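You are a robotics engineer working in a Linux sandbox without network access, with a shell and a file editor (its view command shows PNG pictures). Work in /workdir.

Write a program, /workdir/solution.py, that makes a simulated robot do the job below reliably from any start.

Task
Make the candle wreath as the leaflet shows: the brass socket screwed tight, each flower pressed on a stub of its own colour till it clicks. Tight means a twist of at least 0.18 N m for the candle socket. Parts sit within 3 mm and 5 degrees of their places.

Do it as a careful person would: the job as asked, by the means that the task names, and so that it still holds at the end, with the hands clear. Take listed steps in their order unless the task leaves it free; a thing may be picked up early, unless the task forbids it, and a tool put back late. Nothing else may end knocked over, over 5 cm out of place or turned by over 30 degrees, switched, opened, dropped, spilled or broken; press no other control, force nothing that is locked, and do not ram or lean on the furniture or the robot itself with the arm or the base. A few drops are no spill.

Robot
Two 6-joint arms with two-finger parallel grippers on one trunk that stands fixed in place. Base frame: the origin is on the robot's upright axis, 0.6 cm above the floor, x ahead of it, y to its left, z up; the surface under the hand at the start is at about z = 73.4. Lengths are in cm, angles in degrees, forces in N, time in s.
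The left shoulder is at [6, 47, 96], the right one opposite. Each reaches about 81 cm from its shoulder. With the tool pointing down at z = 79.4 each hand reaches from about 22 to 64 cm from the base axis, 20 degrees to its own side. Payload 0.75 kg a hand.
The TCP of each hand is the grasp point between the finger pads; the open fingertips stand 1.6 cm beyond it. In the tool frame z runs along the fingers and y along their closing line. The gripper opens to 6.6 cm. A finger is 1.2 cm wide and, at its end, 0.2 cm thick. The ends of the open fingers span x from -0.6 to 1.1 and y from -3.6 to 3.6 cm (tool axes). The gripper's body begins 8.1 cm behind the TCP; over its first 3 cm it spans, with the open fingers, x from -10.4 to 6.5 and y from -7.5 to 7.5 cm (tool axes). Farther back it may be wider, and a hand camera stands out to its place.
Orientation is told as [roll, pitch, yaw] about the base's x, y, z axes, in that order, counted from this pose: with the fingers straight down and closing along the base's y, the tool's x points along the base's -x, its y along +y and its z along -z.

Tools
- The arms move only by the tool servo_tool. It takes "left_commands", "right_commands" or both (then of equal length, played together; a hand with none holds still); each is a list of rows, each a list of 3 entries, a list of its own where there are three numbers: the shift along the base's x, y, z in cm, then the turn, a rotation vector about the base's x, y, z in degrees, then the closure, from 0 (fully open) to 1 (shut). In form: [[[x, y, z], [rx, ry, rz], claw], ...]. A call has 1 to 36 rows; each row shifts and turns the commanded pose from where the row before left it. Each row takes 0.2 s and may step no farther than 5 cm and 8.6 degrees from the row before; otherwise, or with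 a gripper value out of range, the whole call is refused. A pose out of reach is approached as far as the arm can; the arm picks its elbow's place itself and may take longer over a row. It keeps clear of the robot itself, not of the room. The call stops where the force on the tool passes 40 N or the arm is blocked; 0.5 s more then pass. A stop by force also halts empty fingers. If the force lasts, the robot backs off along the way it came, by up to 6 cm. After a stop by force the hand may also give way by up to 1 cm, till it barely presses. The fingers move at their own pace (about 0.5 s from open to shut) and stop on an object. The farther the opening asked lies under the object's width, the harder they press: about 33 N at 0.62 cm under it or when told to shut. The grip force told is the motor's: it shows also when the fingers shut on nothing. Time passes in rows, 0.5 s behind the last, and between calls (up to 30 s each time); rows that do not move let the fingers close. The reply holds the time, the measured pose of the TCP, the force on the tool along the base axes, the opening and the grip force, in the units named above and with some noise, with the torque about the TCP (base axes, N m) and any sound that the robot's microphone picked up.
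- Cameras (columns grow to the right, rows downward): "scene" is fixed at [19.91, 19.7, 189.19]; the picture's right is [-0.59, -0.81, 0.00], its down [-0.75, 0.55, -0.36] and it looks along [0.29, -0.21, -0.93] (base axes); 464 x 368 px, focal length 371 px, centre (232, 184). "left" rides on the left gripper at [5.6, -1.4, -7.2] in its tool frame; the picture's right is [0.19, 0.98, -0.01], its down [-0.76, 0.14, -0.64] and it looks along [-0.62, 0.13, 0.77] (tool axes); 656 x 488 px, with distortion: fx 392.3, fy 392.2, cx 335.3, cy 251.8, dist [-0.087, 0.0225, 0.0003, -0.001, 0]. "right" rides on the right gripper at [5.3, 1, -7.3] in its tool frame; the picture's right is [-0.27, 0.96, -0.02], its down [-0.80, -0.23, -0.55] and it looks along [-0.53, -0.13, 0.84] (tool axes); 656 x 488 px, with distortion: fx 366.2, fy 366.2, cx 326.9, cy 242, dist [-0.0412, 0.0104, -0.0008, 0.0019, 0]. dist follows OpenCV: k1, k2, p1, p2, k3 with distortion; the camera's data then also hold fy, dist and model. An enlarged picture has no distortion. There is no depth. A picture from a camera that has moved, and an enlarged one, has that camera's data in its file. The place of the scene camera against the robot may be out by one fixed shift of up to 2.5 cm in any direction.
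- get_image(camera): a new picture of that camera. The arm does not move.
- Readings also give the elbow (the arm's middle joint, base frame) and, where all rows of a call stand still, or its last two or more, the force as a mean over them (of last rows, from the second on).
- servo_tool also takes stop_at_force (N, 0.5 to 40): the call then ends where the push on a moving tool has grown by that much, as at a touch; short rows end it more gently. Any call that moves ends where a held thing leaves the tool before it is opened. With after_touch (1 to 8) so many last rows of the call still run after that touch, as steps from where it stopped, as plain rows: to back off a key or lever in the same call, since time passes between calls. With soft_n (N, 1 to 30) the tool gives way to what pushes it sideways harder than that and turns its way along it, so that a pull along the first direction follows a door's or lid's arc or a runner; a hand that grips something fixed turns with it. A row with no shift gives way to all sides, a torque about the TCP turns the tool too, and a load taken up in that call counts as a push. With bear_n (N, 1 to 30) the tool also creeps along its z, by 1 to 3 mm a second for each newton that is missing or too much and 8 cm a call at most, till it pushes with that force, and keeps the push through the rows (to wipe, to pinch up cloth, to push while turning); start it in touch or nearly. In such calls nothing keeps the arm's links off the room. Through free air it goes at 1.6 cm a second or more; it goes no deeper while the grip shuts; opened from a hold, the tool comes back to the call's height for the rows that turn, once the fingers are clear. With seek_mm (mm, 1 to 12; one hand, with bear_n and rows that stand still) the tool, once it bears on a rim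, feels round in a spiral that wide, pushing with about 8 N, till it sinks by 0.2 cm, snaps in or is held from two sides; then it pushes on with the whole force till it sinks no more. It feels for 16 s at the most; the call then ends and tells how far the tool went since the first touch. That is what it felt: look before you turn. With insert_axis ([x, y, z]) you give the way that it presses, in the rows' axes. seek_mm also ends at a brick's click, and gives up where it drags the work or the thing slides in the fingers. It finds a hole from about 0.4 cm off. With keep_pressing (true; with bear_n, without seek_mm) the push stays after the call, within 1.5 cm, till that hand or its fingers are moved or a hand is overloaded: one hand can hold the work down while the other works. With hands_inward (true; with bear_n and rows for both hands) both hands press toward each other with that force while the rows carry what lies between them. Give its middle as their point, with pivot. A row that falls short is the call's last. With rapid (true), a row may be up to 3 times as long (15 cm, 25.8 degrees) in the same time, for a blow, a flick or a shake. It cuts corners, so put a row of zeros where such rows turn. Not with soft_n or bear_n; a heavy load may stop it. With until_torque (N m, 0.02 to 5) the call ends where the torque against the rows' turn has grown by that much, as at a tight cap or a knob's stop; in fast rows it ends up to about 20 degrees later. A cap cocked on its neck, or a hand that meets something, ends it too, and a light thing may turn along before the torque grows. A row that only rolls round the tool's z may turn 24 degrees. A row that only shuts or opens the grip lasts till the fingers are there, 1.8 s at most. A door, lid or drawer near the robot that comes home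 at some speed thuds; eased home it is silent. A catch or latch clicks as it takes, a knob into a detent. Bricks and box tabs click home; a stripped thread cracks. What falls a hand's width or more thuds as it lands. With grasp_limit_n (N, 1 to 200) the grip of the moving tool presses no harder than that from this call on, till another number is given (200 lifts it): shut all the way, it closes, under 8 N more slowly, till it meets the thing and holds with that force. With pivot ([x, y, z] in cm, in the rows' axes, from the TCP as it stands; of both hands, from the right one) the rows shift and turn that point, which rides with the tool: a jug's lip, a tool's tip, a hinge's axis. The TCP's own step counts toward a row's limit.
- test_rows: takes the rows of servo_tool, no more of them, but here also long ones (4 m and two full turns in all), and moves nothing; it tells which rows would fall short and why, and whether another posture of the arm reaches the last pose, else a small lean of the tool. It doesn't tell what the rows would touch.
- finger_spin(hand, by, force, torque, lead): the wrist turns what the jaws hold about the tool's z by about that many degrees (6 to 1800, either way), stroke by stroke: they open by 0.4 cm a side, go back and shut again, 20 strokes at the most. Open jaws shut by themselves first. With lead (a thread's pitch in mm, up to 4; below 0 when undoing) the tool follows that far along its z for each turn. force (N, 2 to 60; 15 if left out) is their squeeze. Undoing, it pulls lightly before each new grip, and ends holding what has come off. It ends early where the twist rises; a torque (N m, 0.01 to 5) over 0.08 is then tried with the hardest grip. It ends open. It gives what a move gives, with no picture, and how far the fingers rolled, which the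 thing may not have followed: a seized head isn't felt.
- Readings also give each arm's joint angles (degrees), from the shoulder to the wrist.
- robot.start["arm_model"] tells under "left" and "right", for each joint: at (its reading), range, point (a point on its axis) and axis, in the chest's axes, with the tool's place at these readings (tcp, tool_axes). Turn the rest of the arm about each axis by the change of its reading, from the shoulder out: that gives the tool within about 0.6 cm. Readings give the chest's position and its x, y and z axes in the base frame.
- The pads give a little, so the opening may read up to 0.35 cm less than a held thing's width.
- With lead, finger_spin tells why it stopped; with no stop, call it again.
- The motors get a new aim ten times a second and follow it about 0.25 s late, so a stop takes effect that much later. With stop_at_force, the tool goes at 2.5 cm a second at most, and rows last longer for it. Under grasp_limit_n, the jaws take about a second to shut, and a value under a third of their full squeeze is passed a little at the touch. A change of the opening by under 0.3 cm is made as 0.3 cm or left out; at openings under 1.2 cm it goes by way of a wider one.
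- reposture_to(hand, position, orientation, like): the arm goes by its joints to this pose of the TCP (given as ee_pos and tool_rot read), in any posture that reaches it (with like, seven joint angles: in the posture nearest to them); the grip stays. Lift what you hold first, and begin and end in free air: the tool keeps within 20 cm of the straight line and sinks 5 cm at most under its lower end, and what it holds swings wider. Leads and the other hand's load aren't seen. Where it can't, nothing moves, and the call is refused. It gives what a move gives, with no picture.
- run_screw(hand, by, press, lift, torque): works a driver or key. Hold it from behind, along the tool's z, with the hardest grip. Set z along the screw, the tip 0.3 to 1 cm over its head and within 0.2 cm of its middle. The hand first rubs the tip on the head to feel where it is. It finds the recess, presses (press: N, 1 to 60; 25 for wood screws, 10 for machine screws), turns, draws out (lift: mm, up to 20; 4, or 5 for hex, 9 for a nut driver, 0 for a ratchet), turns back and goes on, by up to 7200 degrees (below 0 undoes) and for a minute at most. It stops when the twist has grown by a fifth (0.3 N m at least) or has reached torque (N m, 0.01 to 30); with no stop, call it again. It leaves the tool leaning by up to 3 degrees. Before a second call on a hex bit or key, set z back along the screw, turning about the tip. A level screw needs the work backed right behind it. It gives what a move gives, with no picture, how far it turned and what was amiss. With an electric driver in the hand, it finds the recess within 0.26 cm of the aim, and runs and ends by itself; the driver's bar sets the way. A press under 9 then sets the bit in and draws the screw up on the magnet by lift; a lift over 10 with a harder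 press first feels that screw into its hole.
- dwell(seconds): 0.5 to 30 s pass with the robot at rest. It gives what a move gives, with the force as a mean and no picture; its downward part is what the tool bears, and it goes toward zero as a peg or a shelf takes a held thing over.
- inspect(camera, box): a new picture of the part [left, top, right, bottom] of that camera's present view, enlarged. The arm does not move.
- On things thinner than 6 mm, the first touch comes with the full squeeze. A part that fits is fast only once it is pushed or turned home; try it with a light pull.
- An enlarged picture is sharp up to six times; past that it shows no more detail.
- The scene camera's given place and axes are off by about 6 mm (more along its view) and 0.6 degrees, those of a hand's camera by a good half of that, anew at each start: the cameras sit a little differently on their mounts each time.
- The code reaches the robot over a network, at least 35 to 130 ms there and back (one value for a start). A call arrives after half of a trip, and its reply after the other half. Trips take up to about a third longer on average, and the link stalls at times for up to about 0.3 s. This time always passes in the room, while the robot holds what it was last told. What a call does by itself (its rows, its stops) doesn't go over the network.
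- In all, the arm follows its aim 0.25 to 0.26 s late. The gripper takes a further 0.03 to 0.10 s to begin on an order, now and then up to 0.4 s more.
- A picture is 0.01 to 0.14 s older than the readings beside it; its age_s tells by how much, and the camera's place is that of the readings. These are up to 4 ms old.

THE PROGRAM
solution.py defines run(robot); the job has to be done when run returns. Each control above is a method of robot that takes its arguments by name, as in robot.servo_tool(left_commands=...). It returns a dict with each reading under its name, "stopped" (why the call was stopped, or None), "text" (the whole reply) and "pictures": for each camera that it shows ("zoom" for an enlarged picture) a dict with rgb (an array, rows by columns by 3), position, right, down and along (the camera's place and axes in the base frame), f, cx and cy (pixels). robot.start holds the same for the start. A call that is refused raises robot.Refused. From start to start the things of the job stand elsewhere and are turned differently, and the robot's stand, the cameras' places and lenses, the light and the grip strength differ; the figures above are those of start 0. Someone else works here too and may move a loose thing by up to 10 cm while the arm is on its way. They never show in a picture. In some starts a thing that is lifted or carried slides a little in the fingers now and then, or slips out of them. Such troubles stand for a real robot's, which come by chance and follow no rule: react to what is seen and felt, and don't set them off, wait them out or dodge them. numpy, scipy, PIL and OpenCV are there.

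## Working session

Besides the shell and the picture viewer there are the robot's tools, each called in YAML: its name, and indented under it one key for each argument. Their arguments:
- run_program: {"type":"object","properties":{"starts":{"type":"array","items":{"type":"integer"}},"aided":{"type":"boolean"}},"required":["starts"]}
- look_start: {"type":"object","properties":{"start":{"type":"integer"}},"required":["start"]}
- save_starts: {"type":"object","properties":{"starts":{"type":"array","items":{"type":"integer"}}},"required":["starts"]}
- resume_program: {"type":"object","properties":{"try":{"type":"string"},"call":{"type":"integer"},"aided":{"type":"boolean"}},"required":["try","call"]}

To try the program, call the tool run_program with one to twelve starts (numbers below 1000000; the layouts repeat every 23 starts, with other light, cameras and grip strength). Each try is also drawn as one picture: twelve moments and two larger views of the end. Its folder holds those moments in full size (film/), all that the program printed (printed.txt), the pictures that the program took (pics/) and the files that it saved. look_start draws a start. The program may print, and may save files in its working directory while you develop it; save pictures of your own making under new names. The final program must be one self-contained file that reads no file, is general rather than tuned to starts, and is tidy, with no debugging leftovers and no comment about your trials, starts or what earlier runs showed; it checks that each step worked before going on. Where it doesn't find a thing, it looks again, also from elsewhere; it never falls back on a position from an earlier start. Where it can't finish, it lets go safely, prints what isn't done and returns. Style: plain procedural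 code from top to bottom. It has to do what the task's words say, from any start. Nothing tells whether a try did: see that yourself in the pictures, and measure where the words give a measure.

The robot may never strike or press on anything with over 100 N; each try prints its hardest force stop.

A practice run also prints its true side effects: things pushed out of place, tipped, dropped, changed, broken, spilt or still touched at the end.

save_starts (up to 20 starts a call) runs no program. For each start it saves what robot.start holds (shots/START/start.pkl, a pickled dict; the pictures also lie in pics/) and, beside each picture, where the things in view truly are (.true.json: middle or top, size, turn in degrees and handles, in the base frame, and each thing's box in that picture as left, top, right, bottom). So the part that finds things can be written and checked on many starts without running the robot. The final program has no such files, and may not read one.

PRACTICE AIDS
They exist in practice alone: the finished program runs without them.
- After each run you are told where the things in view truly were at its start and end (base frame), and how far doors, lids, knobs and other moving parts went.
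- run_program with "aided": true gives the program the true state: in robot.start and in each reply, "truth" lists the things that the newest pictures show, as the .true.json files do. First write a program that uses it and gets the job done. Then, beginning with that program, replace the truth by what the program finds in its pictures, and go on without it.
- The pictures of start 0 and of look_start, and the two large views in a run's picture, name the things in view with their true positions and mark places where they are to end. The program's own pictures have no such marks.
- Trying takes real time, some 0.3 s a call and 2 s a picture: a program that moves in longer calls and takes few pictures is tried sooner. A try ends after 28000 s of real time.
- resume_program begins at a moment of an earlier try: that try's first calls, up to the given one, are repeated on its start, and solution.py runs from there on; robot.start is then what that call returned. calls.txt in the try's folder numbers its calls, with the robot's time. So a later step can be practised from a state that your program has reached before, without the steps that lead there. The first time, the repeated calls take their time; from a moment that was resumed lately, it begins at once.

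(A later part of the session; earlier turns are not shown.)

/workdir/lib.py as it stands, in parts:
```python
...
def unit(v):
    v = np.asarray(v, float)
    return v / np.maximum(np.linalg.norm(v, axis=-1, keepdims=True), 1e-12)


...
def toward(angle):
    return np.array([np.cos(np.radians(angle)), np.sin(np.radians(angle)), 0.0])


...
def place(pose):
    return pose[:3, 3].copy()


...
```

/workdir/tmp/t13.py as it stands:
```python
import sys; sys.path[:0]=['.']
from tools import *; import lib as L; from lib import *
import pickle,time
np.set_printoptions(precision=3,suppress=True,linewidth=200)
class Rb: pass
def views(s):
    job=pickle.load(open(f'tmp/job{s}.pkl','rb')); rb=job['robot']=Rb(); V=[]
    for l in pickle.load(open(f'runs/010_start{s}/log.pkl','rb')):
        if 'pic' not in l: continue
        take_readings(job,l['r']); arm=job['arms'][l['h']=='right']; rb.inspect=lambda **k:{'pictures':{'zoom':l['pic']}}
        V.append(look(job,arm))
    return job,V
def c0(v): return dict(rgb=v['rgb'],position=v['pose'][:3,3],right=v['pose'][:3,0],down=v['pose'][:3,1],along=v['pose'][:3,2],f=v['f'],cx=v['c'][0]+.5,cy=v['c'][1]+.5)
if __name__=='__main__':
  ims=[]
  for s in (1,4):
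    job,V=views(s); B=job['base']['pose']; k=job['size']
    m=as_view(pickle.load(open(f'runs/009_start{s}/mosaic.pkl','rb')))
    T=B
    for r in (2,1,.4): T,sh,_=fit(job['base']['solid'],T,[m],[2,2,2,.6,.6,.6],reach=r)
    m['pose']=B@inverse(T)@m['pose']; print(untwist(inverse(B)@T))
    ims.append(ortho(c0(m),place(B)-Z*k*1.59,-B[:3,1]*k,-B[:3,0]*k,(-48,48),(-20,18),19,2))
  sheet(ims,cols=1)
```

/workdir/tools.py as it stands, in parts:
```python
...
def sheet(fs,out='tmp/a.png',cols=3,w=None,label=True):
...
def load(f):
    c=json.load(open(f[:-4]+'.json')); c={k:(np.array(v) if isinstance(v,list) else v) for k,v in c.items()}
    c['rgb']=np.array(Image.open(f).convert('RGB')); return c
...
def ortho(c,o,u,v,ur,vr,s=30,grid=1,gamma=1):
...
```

View /workdir/tmp/a.png

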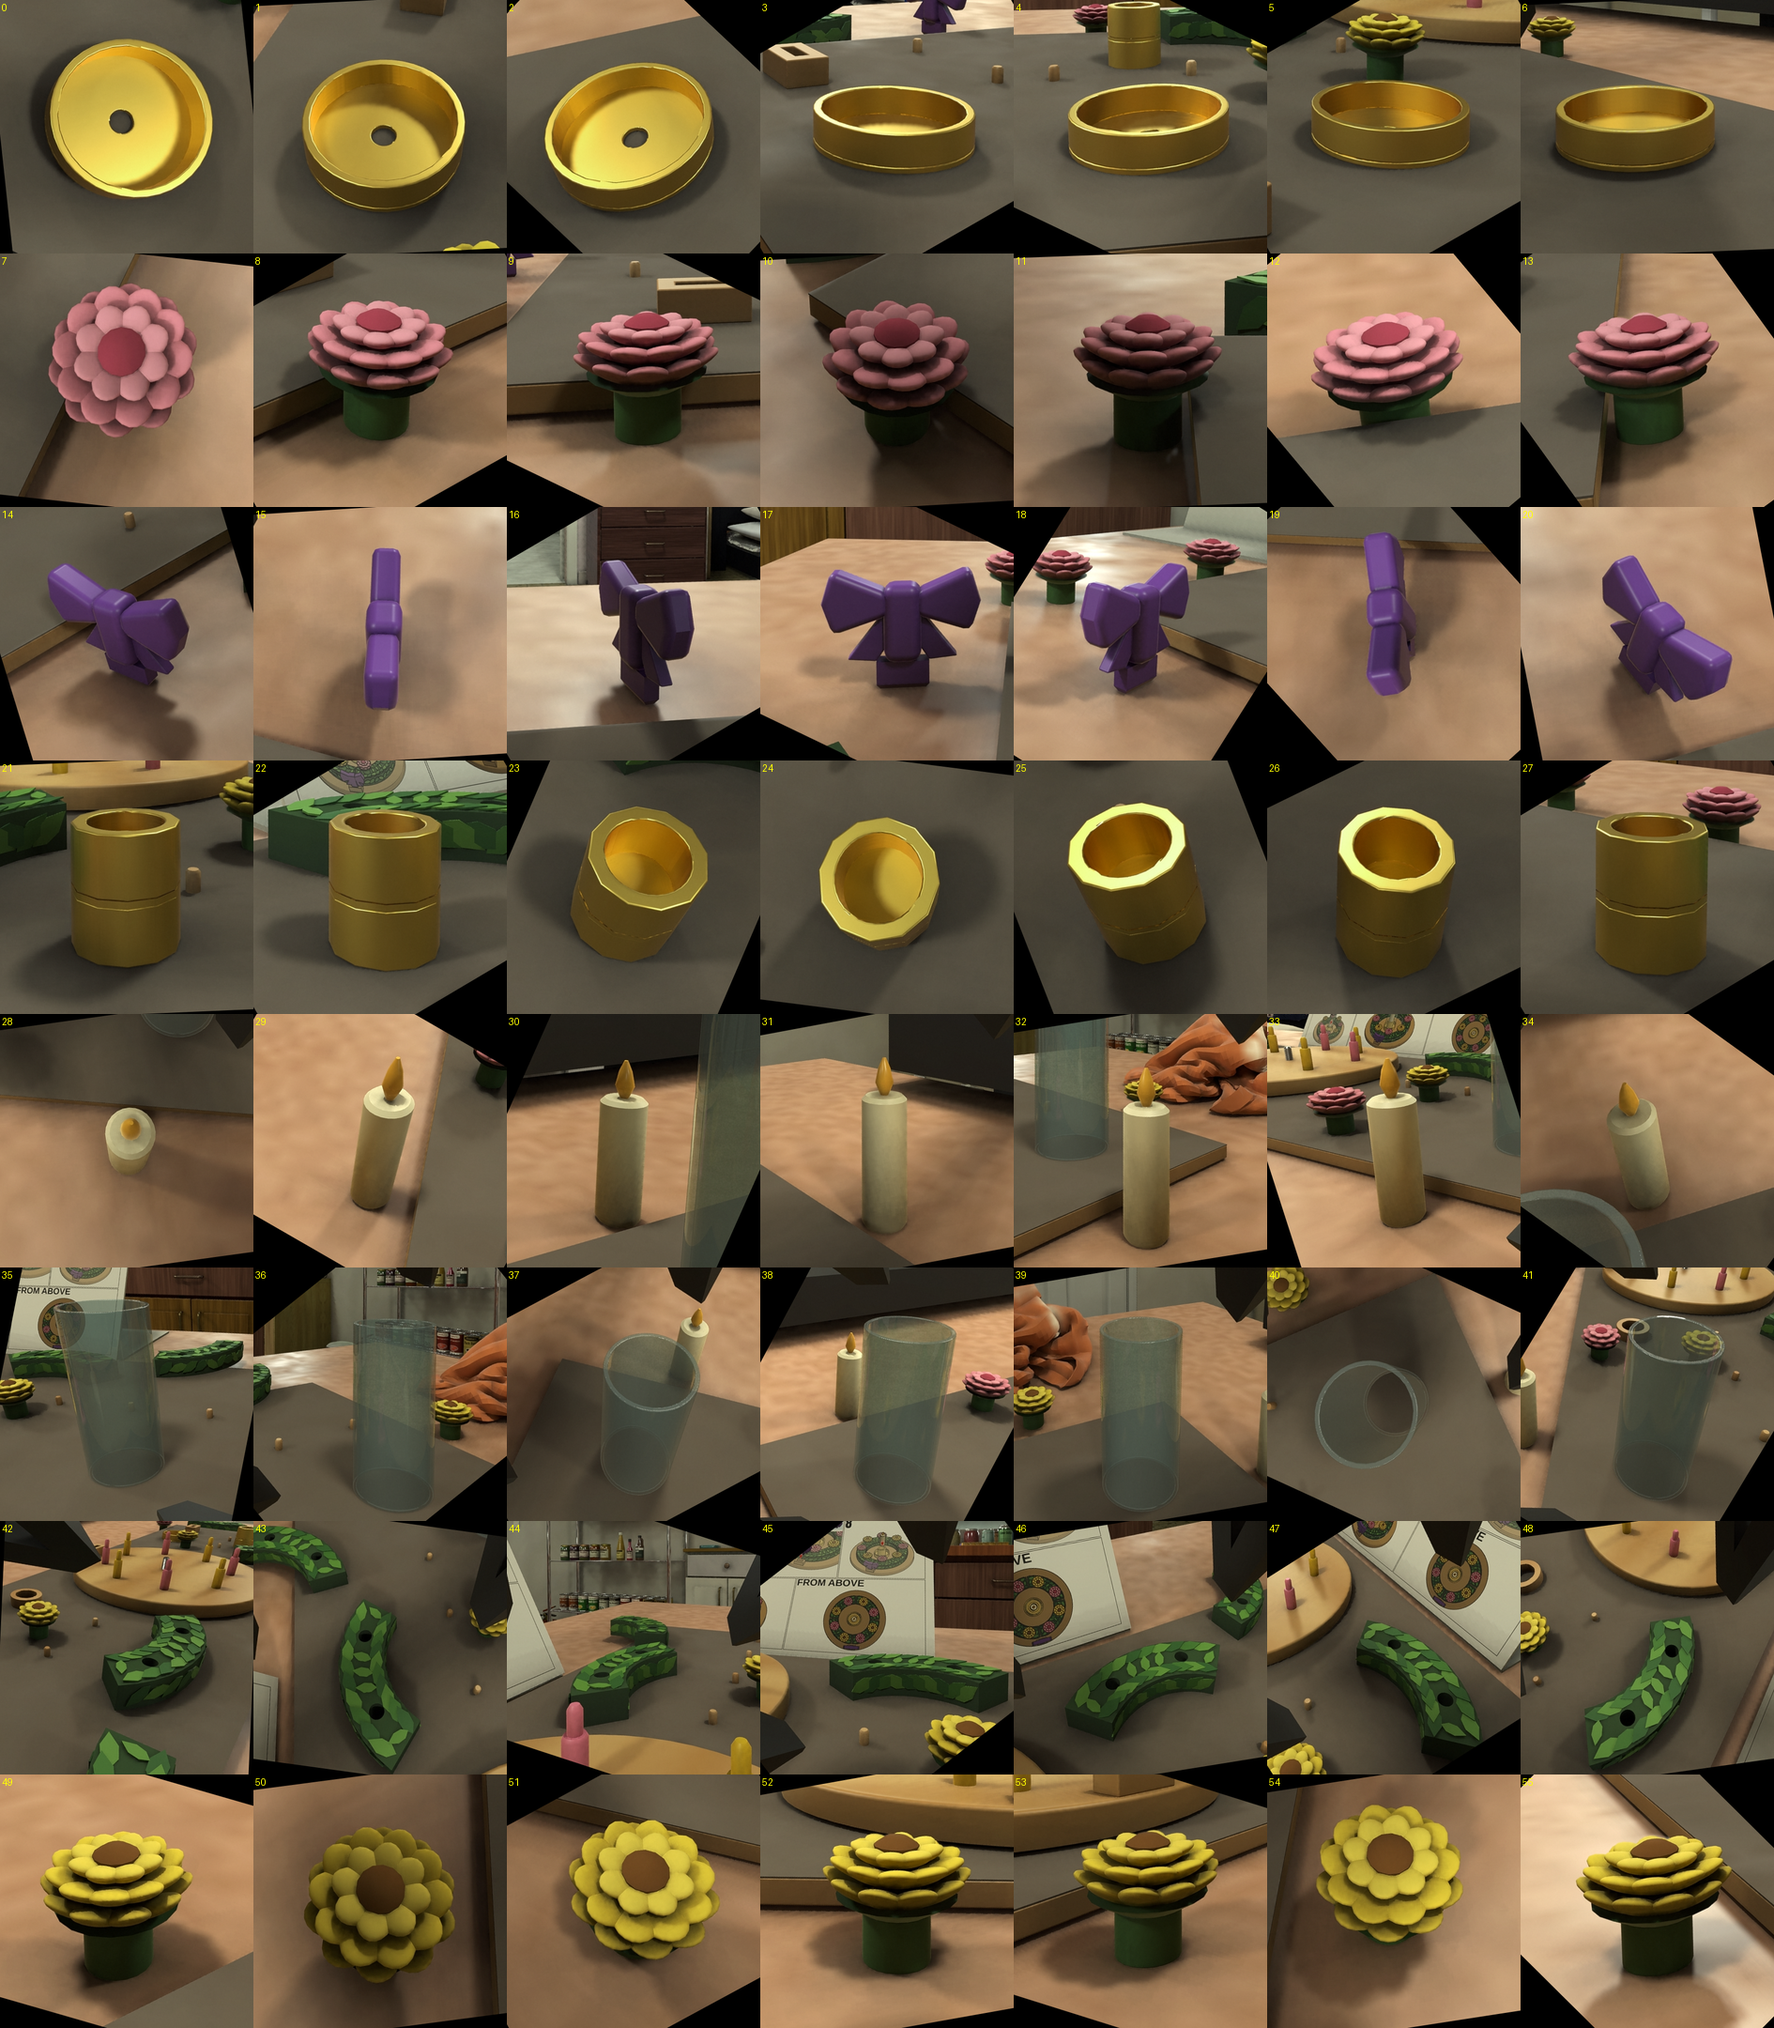

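```bash
cd /workdir
cat > tmp/t15.py <<'EOF'
import sys; sys.path[:0]=['.','tmp']
from t13 import *
job,m,truth,out=pickle.load(open('runs/014_start4/close.pkl','rb')); k=job['size']; zb=job['board']['pose'][2,3]
def side(i,z,ur,vr,s,u=None):
    n,c,v=out[i]; c=np.r_[c[:2],z]; u=unit(np.cross(c-place(v['pose']),Z)) if u is None else u
    return ortho(c0(v),c,u*k,-Z*k,ur,vr,s,.5,.7)
def top(i,z,ur,vr,s,yaw=0):
    n,c,v=out[i]; c=np.r_[c[:2],z]; return ortho(c0(v),c,toward(yaw)*k,-toward(yaw+90)*k,ur,vr,s,.5 if s>60 else 1,.7)
zt=zb-1.04*k
sheet([side(52,zt,(-2.5,2.5),(-4,1),125),top(54,zt+2.7*k,(-2.5,2.5),(-2.5,2.5),125,63),side(17,zt,(-3.3,3.3),(-5.6,1),95,toward(-79+90)),side(22,zb,(-3,3),(-5,1),104),top(48,zb+2.1*k,(-7.5,7.5),(-7.5,7.5),42,-91),side(31,zt,(-4.5,4.5),(-8.5,.5),70)],cols=3,w=625)
EOF
python3 tmp/t15.py
```

```text
(no output)
```

View /workdir/tmp/a.png

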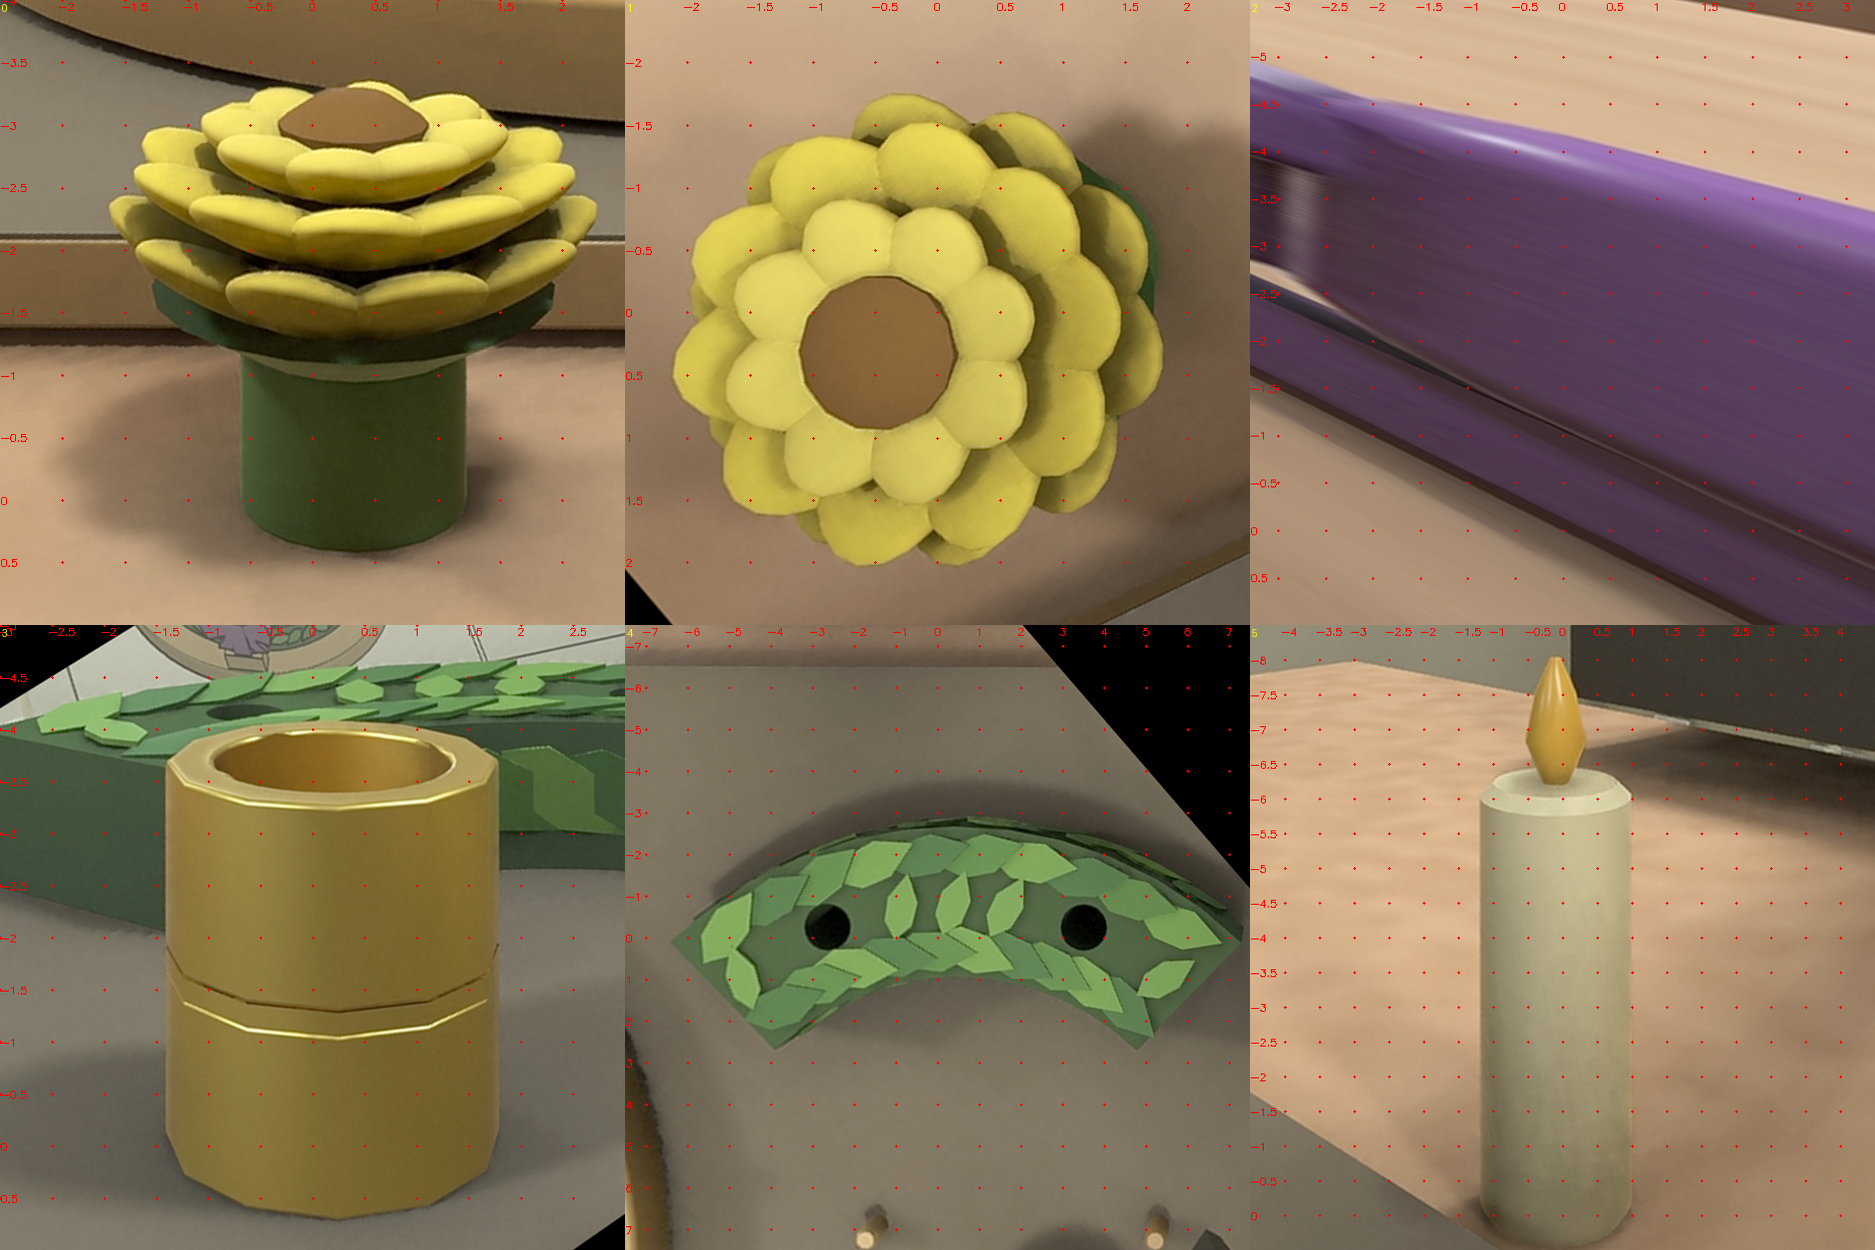

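```bash
cd /workdir && ls && wc -l src/*.py tools.py
```

```text
build.py
exp
lib.py
pics
runs
shots
solution.py
src
start0
tmp
tools.py
  102 src/10_geometry.py
   89 src/20_solids.py
   45 src/25_models.py
  166 src/30_vision.py
  153 src/40_arms.py
  125 src/45_room.py
  135 src/50_calibration.py
   93 tools.py
  908 total
```

```bash
cd /workdir && cat src/10_geometry.py src/20_solids.py src/25_models.py
```

```text
"""Assemble the candle wreath with two arms.

Lengths are in cm and angles in degrees; poses are 4x4 matrices in the base frame.
"""
import cv2
import numpy as np
from scipy import ndimage
from scipy.optimize import least_squares
from scipy.spatial import ConvexHull, cKDTree
from scipy.spatial.transform import Rotation

# ---------------------------------------------------------------- geometry

X, Y, Z = np.eye(3)


def unit(v):
    v = np.asarray(v, float)
    return v / np.maximum(np.linalg.norm(v, axis=-1, keepdims=True), 1e-12)


def length(v):
    return np.linalg.norm(v, axis=-1)


def heading(v):
    return np.degrees(np.arctan2(v[1], v[0]))


def toward(angle):
    return np.array([np.cos(np.radians(angle)), np.sin(np.radians(angle)), 0.0])


def wrapped(angle):
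    return (angle + 180.0) % 360.0 - 180.0


def angle_between(a, b):
    return np.degrees(np.arccos(np.clip(unit(a) @ unit(b), -1, 1)))


def shift(v):
    pose = np.eye(4)
    pose[:3, 3] = v
    return pose


def turn(vector, about=None):
    """The turn by a rotation vector, about the origin or a given point."""
    pose = np.eye(4)
    pose[:3, :3] = cv2.Rodrigues(np.radians(np.asarray(vector, float)))[0]
    if about is not None:
        pose[:3, 3] = about - pose[:3, :3] @ about
    return pose


def turn_vector(pose):
    return Rotation.from_matrix(pose[:3, :3]).as_rotvec(degrees=True)


def turn_onto(a, b, about=None):
    """The shortest turn that takes direction a to direction b."""
    return turn(unit(np.cross(a, b)) * angle_between(a, b), about)


def twist(six):
    pose = turn(six[3:6])
    pose[:3, 3] = six[:3]
    return pose


def untwist(pose):
    return np.r_[pose[:3, 3], turn_vector(pose)]


def inverse(pose):
    return np.linalg.inv(pose)


def moved(pose, points):
    return np.asarray(points, float) @ pose[:3, :3].T + pose[:3, 3]


def place(pose):
    return pose[:3, 3].copy()


def standing(position, yaw=0.0):
    return shift(position) @ turn(Z * yaw)


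def grid(xs, ys):
    return np.stack(np.meshgrid(xs, ys, [0.0], indexing="ij"), axis=-1).reshape(-1, 3)


def patch(radius, step):
    """Level shifts that fill a circle."""
    steps = np.arange(-np.ceil(radius / step), np.ceil(radius / step) + 1) * step
    shifts = grid(steps, steps)
    return shifts[length(shifts) <= steps[-1]]


# ---------------------------------------------------------------- solids
# A solid holds triangles (for hiding), points on its edges with the normals of the two faces
# that meet there (for outlines), and painted points on its skin (for colour and clearance).

PAINTS = ["wood", "brass", "green", "pink", "yellow", "purple", "cream", "glass", "other"]


def loft(rings, paints, step=0.3):
    """The solid spanned by polygons of equal corner count; one paint, or one for each band."""
    a = np.asarray(rings, float)
    b = np.roll(a, -1, axis=1)
    names = [paints] * (len(a) - 1) if isinstance(paints, str) else paints
    paint = np.repeat([PAINTS.index(name) for name in names], a.shape[1]).reshape(len(a) - 1, -1)
    cross = np.cross(b[1:] - a[:-1], a[1:] - b[:-1])
    normal = unit(cross)
    start = np.r_[a[1:-1], a[:-1]].reshape(-1, 3)
    span = np.r_[b[1:-1], a[1:]].reshape(-1, 3) - start
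    one = np.r_[normal[:-1], normal].reshape(-1, 3)
    two = np.r_[normal[1:], np.roll(normal, 1, axis=1)].reshape(-1, 3)
    bend = (one * two).sum(1)
    sharp = (bend < 0.6) | np.r_[paint[:-1] != paint[1:], paint < 0].ravel()
    count = np.where(sharp | (bend < 0.9999), np.ceil(length(span) / step - 1e-6), 0).astype(int)
    i = np.repeat(np.arange(len(count)), count)
    along = (np.arange(len(i)) - (np.cumsum(count) - count)[i] + 0.5) / count[i]
    quads = np.stack([a[:-1], b[:-1], b[1:], a[1:]], axis=2).reshape(-1, 4, 3)
    faces = np.r_[quads[:, :3], quads[:, [0, 2, 3]]]
    faces = faces[length(np.cross(faces[:, 1] - faces[:, 0], faces[:, 2] - faces[:, 0])) > 1e-6]
    area = np.cumsum(length(cross).ravel() / 2)
    k = np.arange(int(area[-1] / step ** 2) + 1)
    j = np.searchsorted(area, (k + 0.5) * area[-1] / len(k))
    u, v = (k * 0.7549 % 1)[:, None], (k * 0.5698 % 1)[:, None]
    q = quads[j]
    skin = (q[:, 0] * (1 - u) + q[:, 1] * u) * (1 - v) + (q[:, 3] * (1 - u) + q[:, 2] * u) * v
    return {"faces": faces, "edge": start[i] + span[i] * along[:, None], "span": span[i] / count[i, None],
            "one": one[i], "two": two[i], "sharp": sharp[i],
            "skin": skin, "normal": normal.reshape(-1, 3)[j], "paint": paint.ravel()[j]}


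def lathe(profile, paints, sides=32, step=0.3):
    """A solid of revolution about z from (radius, height) pairs."""
    circle = np.array([toward(360.0 * (k + 0.5) / sides) for k in range(sides)])
    return loft([circle * radius + Z * height for radius, height in profile], paints, step)


def prism(corners, low, high, paint, step=0.3):
    """An upright prism over a convex, counter-clockwise polygon."""
    ring = np.c_[corners, np.zeros(len(corners))]
    middle = np.tile(ring.mean(0), (len(ring), 1))
    return loft([middle + Z * low, ring + Z * low, ring + Z * high, middle + Z * high], paint, step)


def rectangle(x0, x1, y0, y1):
    return np.array([[x0, y0], [x1, y0], [x1, y1], [x0, y1]], float)


def posed(solid, pose):
    out = dict(solid)
    for key in ("faces", "edge", "skin"):
        out[key] = moved(pose, solid[key])
    for key in ("span", "one", "two", "normal"):
        out[key] = solid[key] @ pose[:3, :3].T
    return out


def scaled(solid, size):
    return posed(solid, np.diag([size, size, size, 1.0]))


def joined(solids):
    return {key: np.concatenate([solid[key] for solid in solids]) for key in solids[0]}


def hull(points):
    """The convex hull of points: its corners, triangles and bounding planes."""
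    found = ConvexHull(points)
    return {"corners": found.points[found.vertices], "faces": found.points[found.simplices],
            "planes": np.unique(found.equations.round(6), axis=0)}


def block(x0, x1, y0, y1, z0, z1):
    return np.array([[x, y, z] for x in (x0, x1) for y in (y0, y1) for z in (z0, z1)], float)


def outermost(points):
    """A few points that span nearly the same hull as all of them."""
    ways = [toward(angle) * np.cos(rise) + Z * np.sin(rise) for angle in range(0, 360, 30) for rise in (-1.2, -0.3, 0.3, 1.2)]
    return points[np.unique((points @ np.transpose(ways)).argmax(0))]


# ---------------------------------------------------------------- the kit, at its nominal size

BASE_RADIUS, BASE_THICKNESS, STUB_CIRCLE, SLOT_OUT = 12.205, 1.54, 8.02, 11.12
STUB_SHOULDER, STUB_TOP, STUD_TOP, SLOT_TOP = 2.34, 3.47, 1.58, 1.33
STUB_ANGLES = 22.5 + 45.0 * np.arange(8)
BOARD_HALF, BOARD_THICKNESS = np.array([15.03, 43.97]), 1.04


def slot_block(x, y, height):
    steps = [(x, y, 0), (x, y, height), (0.34, 1.045, height), (0.34, 1.045, 0)]
    return loft([np.c_[rectangle(-x, x, -y, y), [z] * 4] for x, y, z in steps], "wood")


def base_disc():
    return lathe([(BASE_RADIUS, -BASE_THICKNESS), (BASE_RADIUS, 0), (0, 0)], "wood", 120, 0.7)


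def base_solid():
    """The wooden base; its origin is the foot of the stud and its slot lies toward -x."""
    stub = lathe([(0, 0), (0.48, 0), (0.48, STUB_SHOULDER), (0.3, STUB_SHOULDER), (0.3, 3.23), (0.18, STUB_TOP),
                  (0, STUB_TOP)], "other", 16)
    stud = lathe([(0, 0), (0.35, 0), (0.35, STUD_TOP), (0, STUD_TOP)], "other", 16)
    stubs = [posed(stub, shift(toward(angle) * STUB_CIRCLE)) for angle in STUB_ANGLES]
    return joined([base_disc(), stud, posed(slot_block(0.78, 1.585, SLOT_TOP), shift(-X * SLOT_OUT))] + stubs)


def board_fittings():
    peg = lathe([(0.28, 0), (0.28, 0.8), (0, 0.8)], "wood", 12)
    cup = lathe([(1.8, 0), (1.8, 1.17), (1.19, 1.17), (1.19, 0)], "wood")
    pegs = [posed(peg, shift([0.49, side * (17.54 + 7.3 * k), 0])) for side in (-1, 1) for k in range(4)]
    return joined(pegs + [posed(cup, shift([-8.52, -18.05, 0])), posed(slot_block(1.1, 1.8, 1.42), shift([-8.5, 36.5, 0]))])


def board_solid():
    """The work board with its pegs and holders; its origin is the middle of its top."""
    x, y = BOARD_HALF
    return joined([prism(rectangle(-x, x, -y, y), -BOARD_THICKNESS, 0, "other", 1.0), board_fittings()])


def leaflet_solid():
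    """The leaflet, leaning back behind the board, in the board's frame."""
    card = prism(rectangle(0, 0.4, -21.1, 21.1), 0, 30.2, "other", 0.7)
    return posed(card, shift([15.6, 0, -0.5]) @ turn(Y * 30.3))
```

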